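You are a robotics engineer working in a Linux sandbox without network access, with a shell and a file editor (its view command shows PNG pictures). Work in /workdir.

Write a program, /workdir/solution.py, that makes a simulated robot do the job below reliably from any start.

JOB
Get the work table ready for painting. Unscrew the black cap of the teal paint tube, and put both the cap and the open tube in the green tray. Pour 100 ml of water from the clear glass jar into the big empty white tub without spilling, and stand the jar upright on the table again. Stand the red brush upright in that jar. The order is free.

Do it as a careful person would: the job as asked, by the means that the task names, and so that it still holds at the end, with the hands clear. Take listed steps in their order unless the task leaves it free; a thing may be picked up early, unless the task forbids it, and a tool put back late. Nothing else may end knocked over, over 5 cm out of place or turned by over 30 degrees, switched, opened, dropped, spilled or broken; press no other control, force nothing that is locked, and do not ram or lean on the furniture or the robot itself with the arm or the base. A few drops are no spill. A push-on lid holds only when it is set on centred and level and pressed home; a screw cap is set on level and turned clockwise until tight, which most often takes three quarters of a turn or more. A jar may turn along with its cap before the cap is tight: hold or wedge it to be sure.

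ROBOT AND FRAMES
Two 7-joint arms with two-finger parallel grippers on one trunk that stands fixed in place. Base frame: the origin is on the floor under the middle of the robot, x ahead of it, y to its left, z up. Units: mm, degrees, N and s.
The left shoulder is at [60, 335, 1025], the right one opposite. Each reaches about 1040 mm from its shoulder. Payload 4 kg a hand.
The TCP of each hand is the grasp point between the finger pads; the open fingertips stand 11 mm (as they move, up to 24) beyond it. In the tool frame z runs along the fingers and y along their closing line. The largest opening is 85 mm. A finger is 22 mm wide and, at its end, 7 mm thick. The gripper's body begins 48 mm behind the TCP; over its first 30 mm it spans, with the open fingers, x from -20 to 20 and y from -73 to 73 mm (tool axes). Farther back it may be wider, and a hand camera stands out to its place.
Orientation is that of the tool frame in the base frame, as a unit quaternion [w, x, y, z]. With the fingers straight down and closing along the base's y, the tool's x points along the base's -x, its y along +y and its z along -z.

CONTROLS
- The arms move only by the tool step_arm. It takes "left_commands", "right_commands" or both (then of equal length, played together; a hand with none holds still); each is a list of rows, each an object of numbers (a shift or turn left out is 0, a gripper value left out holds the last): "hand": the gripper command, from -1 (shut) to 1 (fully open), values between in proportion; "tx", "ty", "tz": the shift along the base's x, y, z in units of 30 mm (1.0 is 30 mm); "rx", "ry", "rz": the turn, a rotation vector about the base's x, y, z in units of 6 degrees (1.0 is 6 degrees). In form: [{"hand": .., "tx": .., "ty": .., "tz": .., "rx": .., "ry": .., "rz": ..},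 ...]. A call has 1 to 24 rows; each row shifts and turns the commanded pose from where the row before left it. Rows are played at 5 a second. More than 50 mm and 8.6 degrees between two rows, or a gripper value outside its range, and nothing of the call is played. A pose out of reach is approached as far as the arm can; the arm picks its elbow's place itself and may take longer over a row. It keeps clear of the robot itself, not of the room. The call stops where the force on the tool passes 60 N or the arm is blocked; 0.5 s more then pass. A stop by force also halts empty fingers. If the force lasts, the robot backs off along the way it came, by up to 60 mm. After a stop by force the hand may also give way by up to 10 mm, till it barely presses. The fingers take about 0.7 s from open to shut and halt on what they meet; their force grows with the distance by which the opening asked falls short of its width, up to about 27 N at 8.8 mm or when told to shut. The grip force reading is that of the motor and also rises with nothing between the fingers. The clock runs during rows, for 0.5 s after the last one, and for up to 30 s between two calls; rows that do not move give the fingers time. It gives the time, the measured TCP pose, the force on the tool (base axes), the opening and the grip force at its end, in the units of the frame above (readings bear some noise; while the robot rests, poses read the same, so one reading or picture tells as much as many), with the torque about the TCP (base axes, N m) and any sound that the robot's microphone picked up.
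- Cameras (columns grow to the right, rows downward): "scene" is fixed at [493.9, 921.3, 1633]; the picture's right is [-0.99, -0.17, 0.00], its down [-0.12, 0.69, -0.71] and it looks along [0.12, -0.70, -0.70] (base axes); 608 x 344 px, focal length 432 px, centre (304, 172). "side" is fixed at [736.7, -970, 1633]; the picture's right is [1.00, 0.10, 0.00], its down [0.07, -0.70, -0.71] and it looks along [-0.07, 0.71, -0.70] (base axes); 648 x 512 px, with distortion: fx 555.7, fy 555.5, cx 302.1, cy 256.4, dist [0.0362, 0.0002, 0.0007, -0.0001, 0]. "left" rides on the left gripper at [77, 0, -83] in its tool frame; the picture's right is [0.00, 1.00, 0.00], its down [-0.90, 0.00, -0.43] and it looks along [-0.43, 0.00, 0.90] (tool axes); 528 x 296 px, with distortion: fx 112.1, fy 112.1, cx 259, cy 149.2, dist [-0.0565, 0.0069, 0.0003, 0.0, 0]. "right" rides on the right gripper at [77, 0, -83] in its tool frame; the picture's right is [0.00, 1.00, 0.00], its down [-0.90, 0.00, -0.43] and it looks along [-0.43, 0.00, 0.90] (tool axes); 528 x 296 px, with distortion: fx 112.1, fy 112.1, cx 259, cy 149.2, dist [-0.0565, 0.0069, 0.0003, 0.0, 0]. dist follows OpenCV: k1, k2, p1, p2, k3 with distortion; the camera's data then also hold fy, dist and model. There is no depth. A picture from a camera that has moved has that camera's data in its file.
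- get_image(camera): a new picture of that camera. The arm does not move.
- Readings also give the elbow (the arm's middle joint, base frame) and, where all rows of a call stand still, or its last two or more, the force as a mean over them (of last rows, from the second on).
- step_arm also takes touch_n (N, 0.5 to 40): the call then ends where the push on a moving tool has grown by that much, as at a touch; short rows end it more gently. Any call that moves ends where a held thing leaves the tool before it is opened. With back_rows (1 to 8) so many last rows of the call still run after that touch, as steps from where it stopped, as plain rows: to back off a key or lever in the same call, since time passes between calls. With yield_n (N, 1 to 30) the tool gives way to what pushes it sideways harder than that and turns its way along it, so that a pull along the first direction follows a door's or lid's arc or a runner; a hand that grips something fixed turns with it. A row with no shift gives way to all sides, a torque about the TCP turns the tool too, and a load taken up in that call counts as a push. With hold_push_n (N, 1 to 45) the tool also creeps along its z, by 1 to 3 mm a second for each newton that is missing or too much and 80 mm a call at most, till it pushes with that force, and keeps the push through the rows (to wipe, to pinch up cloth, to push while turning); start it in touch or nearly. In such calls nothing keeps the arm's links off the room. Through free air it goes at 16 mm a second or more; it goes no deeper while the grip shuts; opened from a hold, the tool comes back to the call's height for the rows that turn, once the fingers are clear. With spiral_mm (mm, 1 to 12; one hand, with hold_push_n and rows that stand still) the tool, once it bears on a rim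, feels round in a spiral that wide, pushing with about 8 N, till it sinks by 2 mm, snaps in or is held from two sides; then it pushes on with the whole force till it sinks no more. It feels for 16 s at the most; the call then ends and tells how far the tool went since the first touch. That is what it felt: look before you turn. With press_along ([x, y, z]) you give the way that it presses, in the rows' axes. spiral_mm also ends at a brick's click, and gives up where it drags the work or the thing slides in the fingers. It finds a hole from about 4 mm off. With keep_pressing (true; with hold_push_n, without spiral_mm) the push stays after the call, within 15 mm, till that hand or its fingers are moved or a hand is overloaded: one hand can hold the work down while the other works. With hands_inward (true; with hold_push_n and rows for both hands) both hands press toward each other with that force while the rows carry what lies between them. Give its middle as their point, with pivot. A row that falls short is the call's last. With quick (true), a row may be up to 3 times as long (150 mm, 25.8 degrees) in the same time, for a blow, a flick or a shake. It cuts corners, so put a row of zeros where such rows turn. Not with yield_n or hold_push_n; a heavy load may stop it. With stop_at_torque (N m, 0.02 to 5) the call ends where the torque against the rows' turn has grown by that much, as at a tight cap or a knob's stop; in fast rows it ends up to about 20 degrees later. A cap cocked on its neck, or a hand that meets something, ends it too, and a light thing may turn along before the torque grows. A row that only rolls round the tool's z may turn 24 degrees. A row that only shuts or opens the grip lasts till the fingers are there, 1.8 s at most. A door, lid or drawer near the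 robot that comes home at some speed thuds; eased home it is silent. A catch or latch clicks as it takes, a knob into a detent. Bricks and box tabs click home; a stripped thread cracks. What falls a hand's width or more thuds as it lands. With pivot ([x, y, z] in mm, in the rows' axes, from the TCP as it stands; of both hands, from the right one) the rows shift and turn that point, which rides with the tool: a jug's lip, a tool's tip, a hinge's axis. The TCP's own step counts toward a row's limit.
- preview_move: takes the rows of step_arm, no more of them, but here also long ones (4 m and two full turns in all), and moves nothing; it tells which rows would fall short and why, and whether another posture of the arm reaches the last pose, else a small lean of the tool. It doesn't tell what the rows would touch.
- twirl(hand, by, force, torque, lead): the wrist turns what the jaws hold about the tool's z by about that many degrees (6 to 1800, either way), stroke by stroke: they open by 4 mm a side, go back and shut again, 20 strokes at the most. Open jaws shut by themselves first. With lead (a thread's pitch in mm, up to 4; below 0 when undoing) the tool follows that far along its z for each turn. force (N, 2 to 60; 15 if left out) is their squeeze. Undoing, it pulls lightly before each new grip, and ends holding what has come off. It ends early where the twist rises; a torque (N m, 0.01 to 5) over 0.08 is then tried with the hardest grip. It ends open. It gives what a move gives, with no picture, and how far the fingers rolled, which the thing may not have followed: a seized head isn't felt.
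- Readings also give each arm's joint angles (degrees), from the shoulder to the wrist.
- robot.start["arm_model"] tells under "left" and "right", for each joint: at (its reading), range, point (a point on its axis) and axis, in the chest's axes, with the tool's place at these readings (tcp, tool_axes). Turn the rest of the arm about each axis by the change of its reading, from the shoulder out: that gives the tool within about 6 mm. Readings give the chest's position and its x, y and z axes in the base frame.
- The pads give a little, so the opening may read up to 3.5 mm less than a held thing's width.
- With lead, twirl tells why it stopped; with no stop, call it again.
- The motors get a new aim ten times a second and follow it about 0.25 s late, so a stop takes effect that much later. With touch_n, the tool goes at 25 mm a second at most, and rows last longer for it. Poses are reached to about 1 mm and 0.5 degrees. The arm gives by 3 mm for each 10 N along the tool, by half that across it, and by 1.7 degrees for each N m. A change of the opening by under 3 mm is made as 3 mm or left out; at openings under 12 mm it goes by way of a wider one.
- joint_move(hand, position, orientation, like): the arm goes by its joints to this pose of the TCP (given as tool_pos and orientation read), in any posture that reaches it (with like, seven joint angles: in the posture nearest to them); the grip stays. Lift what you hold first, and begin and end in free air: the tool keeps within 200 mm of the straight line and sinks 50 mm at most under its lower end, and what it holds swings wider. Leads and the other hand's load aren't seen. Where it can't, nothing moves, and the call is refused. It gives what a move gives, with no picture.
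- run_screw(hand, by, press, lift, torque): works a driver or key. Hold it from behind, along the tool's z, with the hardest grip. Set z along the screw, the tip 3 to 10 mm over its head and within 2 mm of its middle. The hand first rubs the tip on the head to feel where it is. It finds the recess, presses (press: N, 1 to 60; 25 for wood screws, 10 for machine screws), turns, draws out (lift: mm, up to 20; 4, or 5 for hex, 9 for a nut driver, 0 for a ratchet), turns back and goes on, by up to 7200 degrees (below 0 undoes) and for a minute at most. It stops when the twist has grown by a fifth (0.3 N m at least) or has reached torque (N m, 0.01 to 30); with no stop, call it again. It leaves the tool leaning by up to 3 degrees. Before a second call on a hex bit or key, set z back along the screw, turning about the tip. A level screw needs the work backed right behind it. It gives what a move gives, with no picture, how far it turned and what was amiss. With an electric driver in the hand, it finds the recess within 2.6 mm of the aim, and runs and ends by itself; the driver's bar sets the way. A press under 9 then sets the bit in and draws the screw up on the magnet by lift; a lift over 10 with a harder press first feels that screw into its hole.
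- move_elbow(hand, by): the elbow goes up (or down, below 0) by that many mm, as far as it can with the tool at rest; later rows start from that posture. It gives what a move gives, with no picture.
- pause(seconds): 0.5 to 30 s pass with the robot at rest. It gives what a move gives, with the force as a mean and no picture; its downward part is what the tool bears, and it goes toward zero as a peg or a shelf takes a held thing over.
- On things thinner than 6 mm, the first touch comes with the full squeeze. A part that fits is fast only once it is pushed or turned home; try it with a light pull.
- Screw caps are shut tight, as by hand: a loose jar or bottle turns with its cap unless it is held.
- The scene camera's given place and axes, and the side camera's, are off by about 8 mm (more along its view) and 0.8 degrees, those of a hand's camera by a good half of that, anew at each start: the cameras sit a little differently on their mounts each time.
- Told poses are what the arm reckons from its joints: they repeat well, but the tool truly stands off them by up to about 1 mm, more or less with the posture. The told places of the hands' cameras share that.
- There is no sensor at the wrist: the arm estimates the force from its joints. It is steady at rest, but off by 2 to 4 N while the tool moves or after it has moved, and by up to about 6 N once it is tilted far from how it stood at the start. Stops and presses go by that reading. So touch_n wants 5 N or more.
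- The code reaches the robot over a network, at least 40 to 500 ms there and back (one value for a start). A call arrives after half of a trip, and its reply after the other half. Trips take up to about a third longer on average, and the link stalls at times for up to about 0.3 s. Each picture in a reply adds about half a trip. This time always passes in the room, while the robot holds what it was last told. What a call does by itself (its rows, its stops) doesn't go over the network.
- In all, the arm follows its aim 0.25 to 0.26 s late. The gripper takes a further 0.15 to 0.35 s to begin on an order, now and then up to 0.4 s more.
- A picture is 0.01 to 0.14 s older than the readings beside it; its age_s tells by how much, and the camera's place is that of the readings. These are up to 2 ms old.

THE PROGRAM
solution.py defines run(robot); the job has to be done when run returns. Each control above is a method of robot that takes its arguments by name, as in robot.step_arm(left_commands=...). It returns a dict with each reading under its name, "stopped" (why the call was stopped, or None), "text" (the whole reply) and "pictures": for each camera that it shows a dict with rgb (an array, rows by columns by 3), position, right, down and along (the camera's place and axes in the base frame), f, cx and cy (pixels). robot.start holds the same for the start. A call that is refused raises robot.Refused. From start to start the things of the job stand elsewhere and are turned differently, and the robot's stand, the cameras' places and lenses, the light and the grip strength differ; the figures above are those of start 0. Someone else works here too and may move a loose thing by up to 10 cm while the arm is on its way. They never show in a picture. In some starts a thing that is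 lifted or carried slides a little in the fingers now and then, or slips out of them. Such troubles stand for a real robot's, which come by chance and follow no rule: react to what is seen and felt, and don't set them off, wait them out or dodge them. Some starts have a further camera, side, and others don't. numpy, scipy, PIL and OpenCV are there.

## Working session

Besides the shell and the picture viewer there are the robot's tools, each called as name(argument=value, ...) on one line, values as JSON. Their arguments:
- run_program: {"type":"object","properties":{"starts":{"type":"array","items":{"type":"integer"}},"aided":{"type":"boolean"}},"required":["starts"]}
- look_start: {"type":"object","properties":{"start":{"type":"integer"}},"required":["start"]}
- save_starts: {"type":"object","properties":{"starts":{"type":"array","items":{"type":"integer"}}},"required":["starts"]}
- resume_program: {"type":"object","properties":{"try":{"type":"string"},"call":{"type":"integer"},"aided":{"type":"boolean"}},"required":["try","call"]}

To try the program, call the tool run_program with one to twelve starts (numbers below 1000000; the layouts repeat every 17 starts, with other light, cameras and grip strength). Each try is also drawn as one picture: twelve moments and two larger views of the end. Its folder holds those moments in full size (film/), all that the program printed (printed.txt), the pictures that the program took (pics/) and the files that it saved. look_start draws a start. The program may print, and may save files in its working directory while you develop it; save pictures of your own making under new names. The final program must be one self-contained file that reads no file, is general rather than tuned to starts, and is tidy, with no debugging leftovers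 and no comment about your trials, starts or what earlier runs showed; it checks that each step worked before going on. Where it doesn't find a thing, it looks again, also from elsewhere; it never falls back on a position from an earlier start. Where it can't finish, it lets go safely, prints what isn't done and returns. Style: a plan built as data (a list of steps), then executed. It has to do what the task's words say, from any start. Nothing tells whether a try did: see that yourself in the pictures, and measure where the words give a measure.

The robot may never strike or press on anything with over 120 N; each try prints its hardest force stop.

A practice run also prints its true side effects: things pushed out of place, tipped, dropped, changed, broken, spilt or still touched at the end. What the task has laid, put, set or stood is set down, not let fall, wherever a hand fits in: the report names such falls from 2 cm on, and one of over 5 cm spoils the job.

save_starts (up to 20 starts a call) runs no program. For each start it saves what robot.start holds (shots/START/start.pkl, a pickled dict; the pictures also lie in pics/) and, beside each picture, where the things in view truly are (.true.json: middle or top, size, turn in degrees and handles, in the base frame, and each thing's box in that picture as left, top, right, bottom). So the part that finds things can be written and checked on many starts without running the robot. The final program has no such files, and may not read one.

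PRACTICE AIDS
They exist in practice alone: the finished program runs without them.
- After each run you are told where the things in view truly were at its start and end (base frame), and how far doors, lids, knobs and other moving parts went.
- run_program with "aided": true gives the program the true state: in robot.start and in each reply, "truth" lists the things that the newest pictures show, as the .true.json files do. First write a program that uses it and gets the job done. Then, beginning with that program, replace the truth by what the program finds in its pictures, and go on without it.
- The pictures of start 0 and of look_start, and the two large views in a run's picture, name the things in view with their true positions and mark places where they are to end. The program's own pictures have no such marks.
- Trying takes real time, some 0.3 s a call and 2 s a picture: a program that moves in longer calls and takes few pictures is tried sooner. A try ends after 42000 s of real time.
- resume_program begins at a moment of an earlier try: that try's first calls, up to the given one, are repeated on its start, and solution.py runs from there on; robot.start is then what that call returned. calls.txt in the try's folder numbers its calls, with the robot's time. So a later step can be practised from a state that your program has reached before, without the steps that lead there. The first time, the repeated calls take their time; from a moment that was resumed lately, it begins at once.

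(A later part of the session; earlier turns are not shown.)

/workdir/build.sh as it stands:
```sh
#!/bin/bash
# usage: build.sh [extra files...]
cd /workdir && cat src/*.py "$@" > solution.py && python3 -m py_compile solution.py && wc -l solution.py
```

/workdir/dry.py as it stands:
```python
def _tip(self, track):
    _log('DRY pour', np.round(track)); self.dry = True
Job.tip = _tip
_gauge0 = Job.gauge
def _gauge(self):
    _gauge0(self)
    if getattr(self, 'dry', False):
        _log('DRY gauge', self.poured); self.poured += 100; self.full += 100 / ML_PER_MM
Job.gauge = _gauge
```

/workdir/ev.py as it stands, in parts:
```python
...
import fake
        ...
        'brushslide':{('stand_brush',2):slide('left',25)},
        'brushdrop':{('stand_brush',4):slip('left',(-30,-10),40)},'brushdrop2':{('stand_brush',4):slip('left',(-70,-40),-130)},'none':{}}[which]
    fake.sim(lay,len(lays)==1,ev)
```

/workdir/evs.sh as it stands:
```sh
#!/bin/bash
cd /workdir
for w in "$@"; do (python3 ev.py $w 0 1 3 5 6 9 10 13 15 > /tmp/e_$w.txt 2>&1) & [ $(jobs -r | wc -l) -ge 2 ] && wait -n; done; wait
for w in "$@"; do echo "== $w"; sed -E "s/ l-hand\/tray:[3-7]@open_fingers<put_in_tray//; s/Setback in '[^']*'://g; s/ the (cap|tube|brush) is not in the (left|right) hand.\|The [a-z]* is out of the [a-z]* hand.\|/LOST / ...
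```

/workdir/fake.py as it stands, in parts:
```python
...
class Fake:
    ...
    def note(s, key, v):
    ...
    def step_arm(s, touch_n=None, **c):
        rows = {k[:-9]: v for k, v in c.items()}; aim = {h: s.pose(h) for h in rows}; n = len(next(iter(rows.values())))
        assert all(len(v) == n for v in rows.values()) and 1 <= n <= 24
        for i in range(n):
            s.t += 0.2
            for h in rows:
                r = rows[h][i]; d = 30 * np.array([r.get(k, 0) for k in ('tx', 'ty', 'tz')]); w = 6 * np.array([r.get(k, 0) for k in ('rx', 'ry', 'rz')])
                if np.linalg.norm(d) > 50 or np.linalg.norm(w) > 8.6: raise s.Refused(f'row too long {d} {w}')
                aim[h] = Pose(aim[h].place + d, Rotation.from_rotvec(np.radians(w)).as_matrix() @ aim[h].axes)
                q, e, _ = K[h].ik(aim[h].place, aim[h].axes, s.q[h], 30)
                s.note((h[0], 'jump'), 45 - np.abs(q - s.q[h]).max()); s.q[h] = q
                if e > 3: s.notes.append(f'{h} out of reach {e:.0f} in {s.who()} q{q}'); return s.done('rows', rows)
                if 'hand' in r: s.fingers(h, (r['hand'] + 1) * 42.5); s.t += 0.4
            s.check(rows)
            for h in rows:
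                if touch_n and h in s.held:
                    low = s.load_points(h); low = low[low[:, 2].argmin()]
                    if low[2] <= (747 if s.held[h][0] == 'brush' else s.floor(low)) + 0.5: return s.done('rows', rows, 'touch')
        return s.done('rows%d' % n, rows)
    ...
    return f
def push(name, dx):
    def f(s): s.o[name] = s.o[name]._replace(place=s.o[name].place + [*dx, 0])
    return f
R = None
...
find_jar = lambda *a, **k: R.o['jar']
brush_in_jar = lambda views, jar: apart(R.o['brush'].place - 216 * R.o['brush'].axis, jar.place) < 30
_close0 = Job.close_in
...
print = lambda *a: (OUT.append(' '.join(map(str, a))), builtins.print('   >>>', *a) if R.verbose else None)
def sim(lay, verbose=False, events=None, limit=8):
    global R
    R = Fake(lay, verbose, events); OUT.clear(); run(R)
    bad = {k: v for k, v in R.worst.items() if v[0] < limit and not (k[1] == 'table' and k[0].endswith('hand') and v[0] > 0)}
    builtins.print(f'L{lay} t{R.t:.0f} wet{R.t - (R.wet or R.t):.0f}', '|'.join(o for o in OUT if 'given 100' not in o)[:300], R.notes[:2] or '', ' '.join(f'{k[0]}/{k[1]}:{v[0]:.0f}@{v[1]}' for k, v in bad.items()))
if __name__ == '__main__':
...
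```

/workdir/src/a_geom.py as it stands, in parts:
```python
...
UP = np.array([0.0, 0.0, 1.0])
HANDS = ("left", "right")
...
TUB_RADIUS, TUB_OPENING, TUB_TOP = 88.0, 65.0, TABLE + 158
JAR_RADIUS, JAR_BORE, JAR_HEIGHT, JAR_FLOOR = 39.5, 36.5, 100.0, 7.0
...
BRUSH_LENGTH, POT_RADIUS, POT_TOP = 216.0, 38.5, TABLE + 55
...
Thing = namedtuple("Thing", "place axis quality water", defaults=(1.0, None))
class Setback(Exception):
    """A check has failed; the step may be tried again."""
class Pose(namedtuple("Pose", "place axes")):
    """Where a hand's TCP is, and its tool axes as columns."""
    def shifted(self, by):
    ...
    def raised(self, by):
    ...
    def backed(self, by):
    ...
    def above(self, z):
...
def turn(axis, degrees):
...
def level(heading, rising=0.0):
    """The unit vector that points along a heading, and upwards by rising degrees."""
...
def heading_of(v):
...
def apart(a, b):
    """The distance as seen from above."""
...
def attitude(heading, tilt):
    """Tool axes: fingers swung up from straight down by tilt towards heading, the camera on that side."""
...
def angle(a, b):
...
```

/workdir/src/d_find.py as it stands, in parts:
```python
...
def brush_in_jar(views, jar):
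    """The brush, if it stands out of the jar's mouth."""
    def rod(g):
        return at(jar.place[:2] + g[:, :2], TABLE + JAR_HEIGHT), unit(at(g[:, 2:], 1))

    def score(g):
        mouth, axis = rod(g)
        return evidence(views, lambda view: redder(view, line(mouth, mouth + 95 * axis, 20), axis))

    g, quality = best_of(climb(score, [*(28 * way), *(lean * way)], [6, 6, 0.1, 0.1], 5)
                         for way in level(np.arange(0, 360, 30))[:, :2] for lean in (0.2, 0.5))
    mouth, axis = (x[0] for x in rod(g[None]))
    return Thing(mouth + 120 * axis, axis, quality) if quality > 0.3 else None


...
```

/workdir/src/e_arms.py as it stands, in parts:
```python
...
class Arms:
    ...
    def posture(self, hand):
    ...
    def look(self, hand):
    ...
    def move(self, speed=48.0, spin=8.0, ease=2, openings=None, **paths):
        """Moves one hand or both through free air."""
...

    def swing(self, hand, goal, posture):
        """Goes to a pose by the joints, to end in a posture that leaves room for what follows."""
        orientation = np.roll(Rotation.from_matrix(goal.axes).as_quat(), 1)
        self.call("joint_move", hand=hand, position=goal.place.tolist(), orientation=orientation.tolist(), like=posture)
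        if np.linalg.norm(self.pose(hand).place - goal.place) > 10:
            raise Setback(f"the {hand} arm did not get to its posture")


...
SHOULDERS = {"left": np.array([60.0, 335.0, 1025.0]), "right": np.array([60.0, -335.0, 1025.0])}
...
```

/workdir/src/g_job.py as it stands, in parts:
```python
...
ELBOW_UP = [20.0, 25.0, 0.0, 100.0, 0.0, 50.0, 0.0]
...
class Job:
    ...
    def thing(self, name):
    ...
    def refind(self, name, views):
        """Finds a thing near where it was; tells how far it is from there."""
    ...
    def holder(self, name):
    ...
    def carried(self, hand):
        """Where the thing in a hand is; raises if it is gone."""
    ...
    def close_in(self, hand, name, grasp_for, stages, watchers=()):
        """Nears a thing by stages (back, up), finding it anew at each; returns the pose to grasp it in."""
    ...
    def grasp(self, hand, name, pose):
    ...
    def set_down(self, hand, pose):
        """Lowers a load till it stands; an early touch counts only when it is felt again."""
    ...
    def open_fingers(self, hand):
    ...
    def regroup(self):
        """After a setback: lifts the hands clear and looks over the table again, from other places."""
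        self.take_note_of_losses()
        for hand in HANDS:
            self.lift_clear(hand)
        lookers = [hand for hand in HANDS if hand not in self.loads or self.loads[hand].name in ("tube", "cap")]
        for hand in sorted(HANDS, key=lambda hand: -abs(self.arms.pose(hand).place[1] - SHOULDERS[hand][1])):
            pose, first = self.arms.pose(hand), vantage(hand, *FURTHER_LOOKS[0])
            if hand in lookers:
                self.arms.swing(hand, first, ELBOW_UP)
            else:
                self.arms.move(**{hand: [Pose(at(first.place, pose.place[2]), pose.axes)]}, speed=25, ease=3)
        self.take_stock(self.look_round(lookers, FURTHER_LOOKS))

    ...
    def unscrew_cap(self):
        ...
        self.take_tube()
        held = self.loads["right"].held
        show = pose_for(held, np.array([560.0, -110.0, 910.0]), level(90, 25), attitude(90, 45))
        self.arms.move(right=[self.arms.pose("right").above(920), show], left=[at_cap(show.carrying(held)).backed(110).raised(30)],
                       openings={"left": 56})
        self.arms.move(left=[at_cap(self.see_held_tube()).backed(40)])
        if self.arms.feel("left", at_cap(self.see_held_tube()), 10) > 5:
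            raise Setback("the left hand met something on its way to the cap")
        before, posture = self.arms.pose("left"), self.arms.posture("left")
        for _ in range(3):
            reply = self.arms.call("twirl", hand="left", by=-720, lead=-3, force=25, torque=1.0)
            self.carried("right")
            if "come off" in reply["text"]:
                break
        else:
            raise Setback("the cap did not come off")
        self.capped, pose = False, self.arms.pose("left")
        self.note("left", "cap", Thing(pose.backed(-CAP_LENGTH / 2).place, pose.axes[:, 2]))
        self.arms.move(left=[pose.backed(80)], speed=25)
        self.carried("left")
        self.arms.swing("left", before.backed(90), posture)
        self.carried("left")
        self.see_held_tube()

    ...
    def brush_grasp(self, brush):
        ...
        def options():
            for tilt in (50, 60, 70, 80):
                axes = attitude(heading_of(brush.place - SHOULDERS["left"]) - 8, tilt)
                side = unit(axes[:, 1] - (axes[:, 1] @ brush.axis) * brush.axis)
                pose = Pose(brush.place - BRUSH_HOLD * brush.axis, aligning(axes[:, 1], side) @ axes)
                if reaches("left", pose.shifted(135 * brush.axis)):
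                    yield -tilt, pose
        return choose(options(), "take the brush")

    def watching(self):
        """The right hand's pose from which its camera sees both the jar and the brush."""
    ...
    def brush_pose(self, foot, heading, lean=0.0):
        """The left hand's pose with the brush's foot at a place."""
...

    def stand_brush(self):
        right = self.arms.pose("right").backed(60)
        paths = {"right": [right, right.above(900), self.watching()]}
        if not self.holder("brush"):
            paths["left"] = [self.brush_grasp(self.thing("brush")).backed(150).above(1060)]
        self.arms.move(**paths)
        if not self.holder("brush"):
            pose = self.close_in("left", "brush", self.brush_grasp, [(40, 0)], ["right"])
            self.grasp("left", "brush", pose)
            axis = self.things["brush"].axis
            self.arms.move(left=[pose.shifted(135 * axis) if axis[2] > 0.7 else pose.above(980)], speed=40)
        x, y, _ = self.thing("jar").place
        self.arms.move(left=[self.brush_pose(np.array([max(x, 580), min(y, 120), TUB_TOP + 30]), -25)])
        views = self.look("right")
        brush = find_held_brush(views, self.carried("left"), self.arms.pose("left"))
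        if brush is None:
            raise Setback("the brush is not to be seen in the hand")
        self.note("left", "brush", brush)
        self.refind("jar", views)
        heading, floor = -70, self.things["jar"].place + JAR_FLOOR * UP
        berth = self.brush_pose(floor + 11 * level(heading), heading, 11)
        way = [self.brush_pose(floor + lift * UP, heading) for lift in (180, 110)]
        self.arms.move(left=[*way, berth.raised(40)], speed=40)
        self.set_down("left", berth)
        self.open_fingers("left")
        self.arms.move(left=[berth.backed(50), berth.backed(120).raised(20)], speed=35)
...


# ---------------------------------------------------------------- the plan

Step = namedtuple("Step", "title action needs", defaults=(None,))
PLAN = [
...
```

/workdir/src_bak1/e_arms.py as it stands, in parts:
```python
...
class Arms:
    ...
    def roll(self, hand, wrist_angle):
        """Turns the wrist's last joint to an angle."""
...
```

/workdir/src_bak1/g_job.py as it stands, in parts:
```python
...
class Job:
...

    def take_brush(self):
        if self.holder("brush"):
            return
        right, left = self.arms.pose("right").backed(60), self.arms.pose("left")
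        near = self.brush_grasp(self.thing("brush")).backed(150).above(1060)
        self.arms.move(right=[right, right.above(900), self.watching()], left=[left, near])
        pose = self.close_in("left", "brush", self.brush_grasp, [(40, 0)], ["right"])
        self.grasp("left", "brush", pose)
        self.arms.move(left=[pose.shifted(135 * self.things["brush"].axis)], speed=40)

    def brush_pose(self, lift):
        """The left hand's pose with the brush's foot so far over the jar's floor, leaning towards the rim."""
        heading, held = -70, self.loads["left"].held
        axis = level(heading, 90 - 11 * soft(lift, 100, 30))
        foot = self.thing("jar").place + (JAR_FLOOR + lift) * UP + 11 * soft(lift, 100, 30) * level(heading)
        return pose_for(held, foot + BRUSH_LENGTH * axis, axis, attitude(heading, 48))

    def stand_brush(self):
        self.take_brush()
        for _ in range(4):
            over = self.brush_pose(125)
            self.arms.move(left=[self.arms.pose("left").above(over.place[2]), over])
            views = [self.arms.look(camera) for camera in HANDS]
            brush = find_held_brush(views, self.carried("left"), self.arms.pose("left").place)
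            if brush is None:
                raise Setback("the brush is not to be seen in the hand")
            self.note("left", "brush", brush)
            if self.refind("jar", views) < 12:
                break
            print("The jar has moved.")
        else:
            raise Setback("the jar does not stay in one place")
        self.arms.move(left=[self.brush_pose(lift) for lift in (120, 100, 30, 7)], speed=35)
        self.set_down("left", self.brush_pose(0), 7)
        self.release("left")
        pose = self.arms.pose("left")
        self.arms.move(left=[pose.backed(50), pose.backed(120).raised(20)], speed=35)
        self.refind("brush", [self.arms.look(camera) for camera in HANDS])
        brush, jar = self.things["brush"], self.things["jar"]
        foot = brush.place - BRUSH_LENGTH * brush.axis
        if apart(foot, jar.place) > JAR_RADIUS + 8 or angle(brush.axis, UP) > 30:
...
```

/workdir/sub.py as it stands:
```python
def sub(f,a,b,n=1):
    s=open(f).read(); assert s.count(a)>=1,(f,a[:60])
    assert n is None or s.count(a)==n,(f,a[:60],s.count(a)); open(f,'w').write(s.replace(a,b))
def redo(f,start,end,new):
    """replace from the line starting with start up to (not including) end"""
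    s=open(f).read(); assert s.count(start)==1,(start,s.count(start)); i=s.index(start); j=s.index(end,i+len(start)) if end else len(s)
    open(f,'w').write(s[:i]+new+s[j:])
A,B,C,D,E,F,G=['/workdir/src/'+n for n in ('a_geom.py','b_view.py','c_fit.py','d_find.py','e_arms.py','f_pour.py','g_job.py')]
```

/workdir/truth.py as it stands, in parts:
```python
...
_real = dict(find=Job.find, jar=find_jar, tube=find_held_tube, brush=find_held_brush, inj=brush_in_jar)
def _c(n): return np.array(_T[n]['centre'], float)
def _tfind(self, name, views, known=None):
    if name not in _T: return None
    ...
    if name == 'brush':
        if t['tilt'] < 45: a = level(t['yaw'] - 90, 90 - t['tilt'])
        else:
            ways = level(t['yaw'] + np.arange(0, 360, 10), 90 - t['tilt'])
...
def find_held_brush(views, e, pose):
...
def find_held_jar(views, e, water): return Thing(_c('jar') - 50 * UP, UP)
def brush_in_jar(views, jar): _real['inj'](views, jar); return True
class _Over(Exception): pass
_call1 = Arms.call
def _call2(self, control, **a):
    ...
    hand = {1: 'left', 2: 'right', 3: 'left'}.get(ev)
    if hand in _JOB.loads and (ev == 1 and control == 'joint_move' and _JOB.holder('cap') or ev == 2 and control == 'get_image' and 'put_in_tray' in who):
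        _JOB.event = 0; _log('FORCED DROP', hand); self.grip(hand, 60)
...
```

View /workdir/runs/010_start51/film.png

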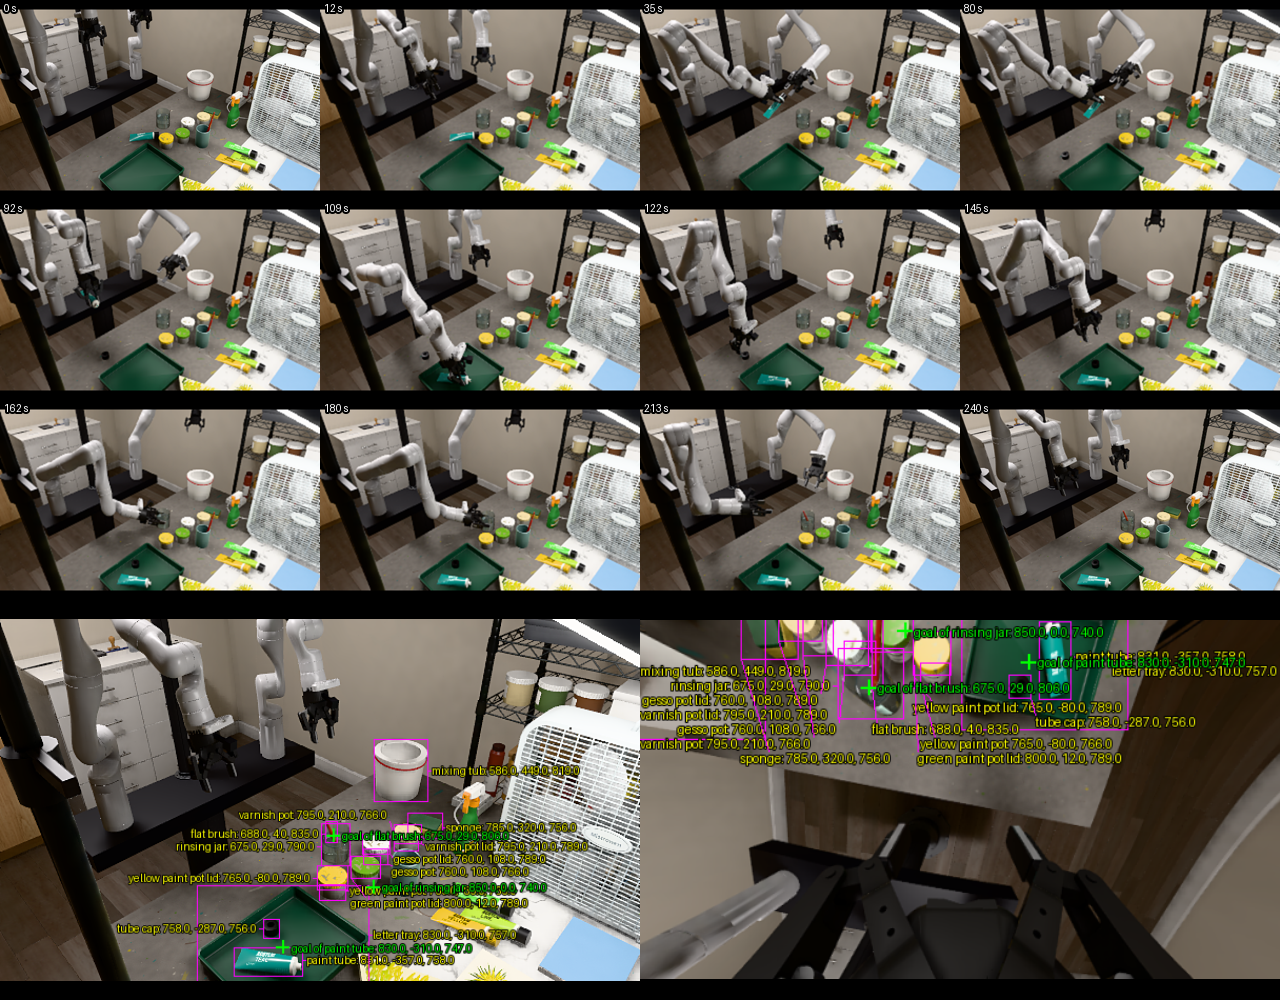

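```bash
cd /workdir && python3 - <<'E'
from sub import *
sub(E,'''    def swing(self, hand, goal, posture):
        """Goes to a pose by the joints, to end in a posture that leaves room for what follows."""
''','''    def roll(self, hand, wrist):
        """Rolls a hand about its fingers till the last joint stands at an angle."""
        pose, by = self.pose(hand), wrist - self.posture(hand)[6]
        self.move(**{hand: [Pose(pose.place, pose.axes @ turn(UP, by * k / 4)) for k in (1, 2, 3, 4)]}, spin=16)

    def swing(self, hand, goal, posture):
        """Goes to a pose by the joints, to end in a posture that leaves room for what follows."""
''')
sub(G,'''        before, posture = self.arms.pose("left"), self.arms.posture("left")
''','''        wrist = self.arms.posture("left")[6]
''')
sub(G,'''        self.arms.swing("left", before.backed(90), posture)
''','''        self.arms.roll("left", wrist)
''')
sub(G,'''            if hand in lookers:
                self.arms.swing(hand, first, ELBOW_UP)
''','''            if hand in lookers:
                if hand in self.loads and abs(self.arms.posture(hand)[6]) > 110:
                    self.arms.roll(hand, 0)
                self.arms.swing(hand, first, ELBOW_UP)
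''')
sub(G,'''            for tilt in (50, 60, 70, 80):
                axes = attitude(heading_of(brush.place - SHOULDERS["left"]) - 8, tilt)
''','''            for tilt in range(10, 81, 10):
                axes = attitude(heading_of(brush.place - SHOULDERS["left"]) - 8, tilt)
''')
sub(G,"                    yield -tilt, pose\n","                    yield -abs(angle(pose.axes[:, 2], -brush.axis) - 55), pose\n")
redo(G,'    def stand_brush(self):','\n\n# ---------------------------------------------------------------- the plan','''    def take_brush(self):
        if not self.holder("brush"):
            pose = self.close_in("left", "brush", self.brush_grasp, [(40, 0)], ["right"])
            self.grasp("left", "brush", pose)
            axis = self.things["brush"].axis
            self.arms.move(left=[pose.shifted(135 * axis) if axis[2] > 0.7 else pose.above(980)], speed=40)
        x, y, _ = self.thing("jar").place
        self.arms.move(left=[self.brush_pose(np.array([max(x, 580), min(y, 120), TUB_TOP + 30]), -25)])
        views = self.look("right")
        brush = find_held_brush(views, self.carried("left"), self.arms.pose("left"))
        if brush is None:
            raise Setback("the brush is not to be seen in the hand")
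        self.note("left", "brush", brush)
        self.refind("jar", views)

    def lower_brush(self):
        """Sets the brush on the jar's floor near the wall, and leans it against the rim there."""
        heading, middle = -70, self.thing("jar").place + JAR_FLOOR * UP
        foot = middle + 17 * level(heading)
        berth = self.brush_pose(foot, heading)
        way = [self.brush_pose(middle + lift * UP, heading) for lift in (180, 90)]
        self.arms.move(left=[*way, berth.raised(40)], speed=40)
        self.set_down("left", berth)
        leaning = self.brush_pose(foot + (self.arms.pose("left").place - berth.place)[2] * UP, heading, 9)
        self.arms.move(left=[leaning], spin=3)
        self.open_fingers("left")
        self.arms.move(left=[leaning.backed(50), leaning.backed(120).raised(20)], speed=35)

    def stand_brush(self):
        right = self.arms.pose("right").backed(60)
        paths = {"right": [right, right.above(900), self.watching()]}
        if not self.holder("brush"):
            paths["left"] = [self.brush_grasp(self.thing("brush")).backed(150).above(1060)]
        self.arms.move(**paths)
        for _ in range(3):
            self.take_brush()
            self.lower_brush()
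            brush = brush_in_jar(self.look(*HANDS), self.things["jar"])
            if brush is None:
                raise Setback("the brush does not stand in the jar")
            self.things["brush"] = brush
            print(f"The brush leans in the jar by {angle(brush.axis, UP):.0f} degrees.")
            if angle(brush.axis, UP) < 24:
                break
''')
sub(D,'''    return Thing(mouth + 120 * axis, axis, quality) if quality > 0.3 else None
''','''    outside = BRUSH_LENGTH - (JAR_HEIGHT - JAR_FLOOR) / axis[2]
    return Thing(mouth + outside * axis, axis, quality) if quality > 0.3 else None
''')
sub('fake.py',"if np.linalg.norm(d) > 50 or np.linalg.norm(w) > 8.6:","if np.linalg.norm(d) > 50 or np.linalg.norm(w) > (24 if np.linalg.norm(d) < 0.01 and np.linalg.norm(np.cross(w, aim[h].axes[:, 2])) < 0.3 else 8.6):")
sub('fake.py',"brush_in_jar = lambda views, jar: apart(R.o['brush'].place - 216 * R.o['brush'].axis, jar.place) < 30","brush_in_jar = lambda views, jar: R.o['brush'] if apart(R.o['brush'].place - 216 * R.o['brush'].axis, jar.place) < 30 else None")
sub('fake.py',"if 'given 100' not in o","if 'given 100' not in o and 'by 9 deg' not in o")
sub('fake.py',"def push(name, dx):","""def slump(s): j = s.o['jar'].place; a = level(-60, 56); s.o['brush'] = Thing(j + 7 * UP - 28 * level(-60) + 216 * a, a)
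def push(name, dx):""")
sub('ev.py',"'none':{}","'slump':{('open_fingers<lower_brush',0):slump},'none':{}")
sub('truth.py',"def brush_in_jar(views, jar): _real['inj'](views, jar); return True\n","")
sub('truth.py',"        if t['tilt'] < 45: a = level(t['yaw'] - 90, 90 - t['tilt'])\n","        if t['tilt'] < 45 and apart(c, _c('jar')) < 50: return Thing(c + 108 * known.axis, known.axis)\n        if t['tilt'] < 45: a = level(t['yaw'] - 90, 90 - t['tilt'])\n")
sub('truth.py',"ev == 1 and control == 'joint_move' and _JOB.holder('cap')","ev == 1 and 'roll' in who and _JOB.holder('cap')")
E
python3 ev.py none 0 | cut -c1-150 | grep -E "unscrew|brush|L0"; ./evs.sh none slump
```

```text
11 t28 rows5 take_tube<unscrew_cap r[ 658. -106.  905.] q[  9.  39.  -9.  85. -11.  36.  37.] 
12 t32 rows11 unscrew_cap r[560. -78. 935.] q[-23.  47. -46.  91. -18.  45.  92.] l[ 560.   69. 1023.] q[ -3.  38.  -1.  92. -69.  76.  38.] 
13 t33 rows3 unscrew_cap l[560.   6. 964.] q[  3.  44.  -3.  94. -75.  67.  44.] 
14 t36 rows9 unscrew_cap l[560. -31. 947.] q[  6.  46.  -4.  94. -77.  63.  45.] 
15 t66 twirl unscrew_cap l[560. -31. 947.] q[   6.   46.   -4.   94.  -77.   63. -153.] come off
16 t67 rows5 unscrew_cap l[560.  42. 981.] q[  -0.   42.   -2.   94.  -72.   71. -155.] 
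17 t71 rows14 unscrew_cap l[560.  42. 981.] q[-16.  46. -27.  93. -58.  57.  38.] 
45 t148 rows15 stand_brush r[ 590. -186.  960.] q[-13.  45.   5. 101. 101. -78. -36.] l[ 815.  133. 1060.] q[ 10.  36.   3.  83. -84.  18.  86.] 
47 t153 rows9 grasp<take_brush l[930.  73. 927.] q[ 14.  61.   5.  57. -84.  16.  81.] 
48 t154 rows1 grasp<take_brush l[930.  73. 927.] q[ 14.  61.   5.  57. -84.  16.  81.] 
49 t156 rows5 take_brush<stand_brush l[ 948.   80. 1061.] q[ 19.  57.  26.  42. -64.  34.  44.] 
50 t158 rows7 take_brush<stand_brush l[ 675.   29. 1109.] q[  52.   22.   34.  106. -141.   15.  133.] 
51 t161 rows11 lower_brush<stand_brush l[681.  13. 968.] q[ 12.  46.  10.  89. -94.  61. 129.] 
52 t163 rows6 set_down<lower_brush l[681.  13. 940.] q[ 11.  49.  10.  90. -96.  61. 133.] 
53 t165 rows set_down<lower_brush l[681.  13. 928.] q[ 11.  50.  10.  90. -97.  61. 134.] touch
54 t167 rows5 lower_brush<stand_brush l[690. -14. 926.] q[ 18.  49.  14.  83. -87.  55. 119.] 
55 t168 rows1 open_fingers<lower_brush l[690. -14. 926.] q[ 18.  49.  14.  83. -87.  55. 119.] 
56 t170 rows5 lower_brush<stand_brush l[ 656.   81. 1012.] q[ 11.  37.  17.  89. -78.  65. 116.] 
   >>> The brush leans in the jar by 9 degrees.
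L0 t170 wet43 The job is done.  l-hand/tray:6@open_fingers<put_in_tray
== none
L0 t170 wet43 The job is done. 
L1 t166 wet43 The job is done. 
L3 t170 wet43 The job is done. 
L5 t169 wet43 The job is done.  
L6 t165 wet42 The job is done. 
L9 t168 wet43 The job is done. 
L10 t167 wet42 The job is done.  
L13 t171 wet43 The job is done.  
L15 t170 wet43 The job is done. 
== slump
L0 t192 wet65 The brush leans in the jar by 34 degrees.|The job is done. 
L1 t188 wet65 The brush leans in the jar by 34 degrees.|The job is done. 
L3 t192 wet65 The brush leans in the jar by 34 degrees.|The job is done. 
L5 t191 wet65 The brush leans in the jar by 34 degrees.|The job is done.  
L6 t187 wet64 The brush leans in the jar by 34 degrees.|The job is done. 
L9 t190 wet65 The brush leans in the jar by 34 degrees.|The job is done. 
L10 t189 wet64 The brush leans in the jar by 34 degrees.|The job is done.  
L13 t193 wet65 The brush leans in the jar by 34 degrees.|The job is done.  
L15 t192 wet65 The brush leans in the jar by 34 degrees.|The job is done. 
```

```bash
cd /workdir && ./build.sh tail.py dry.py truth.py
```

```text
1529 solution.py
```

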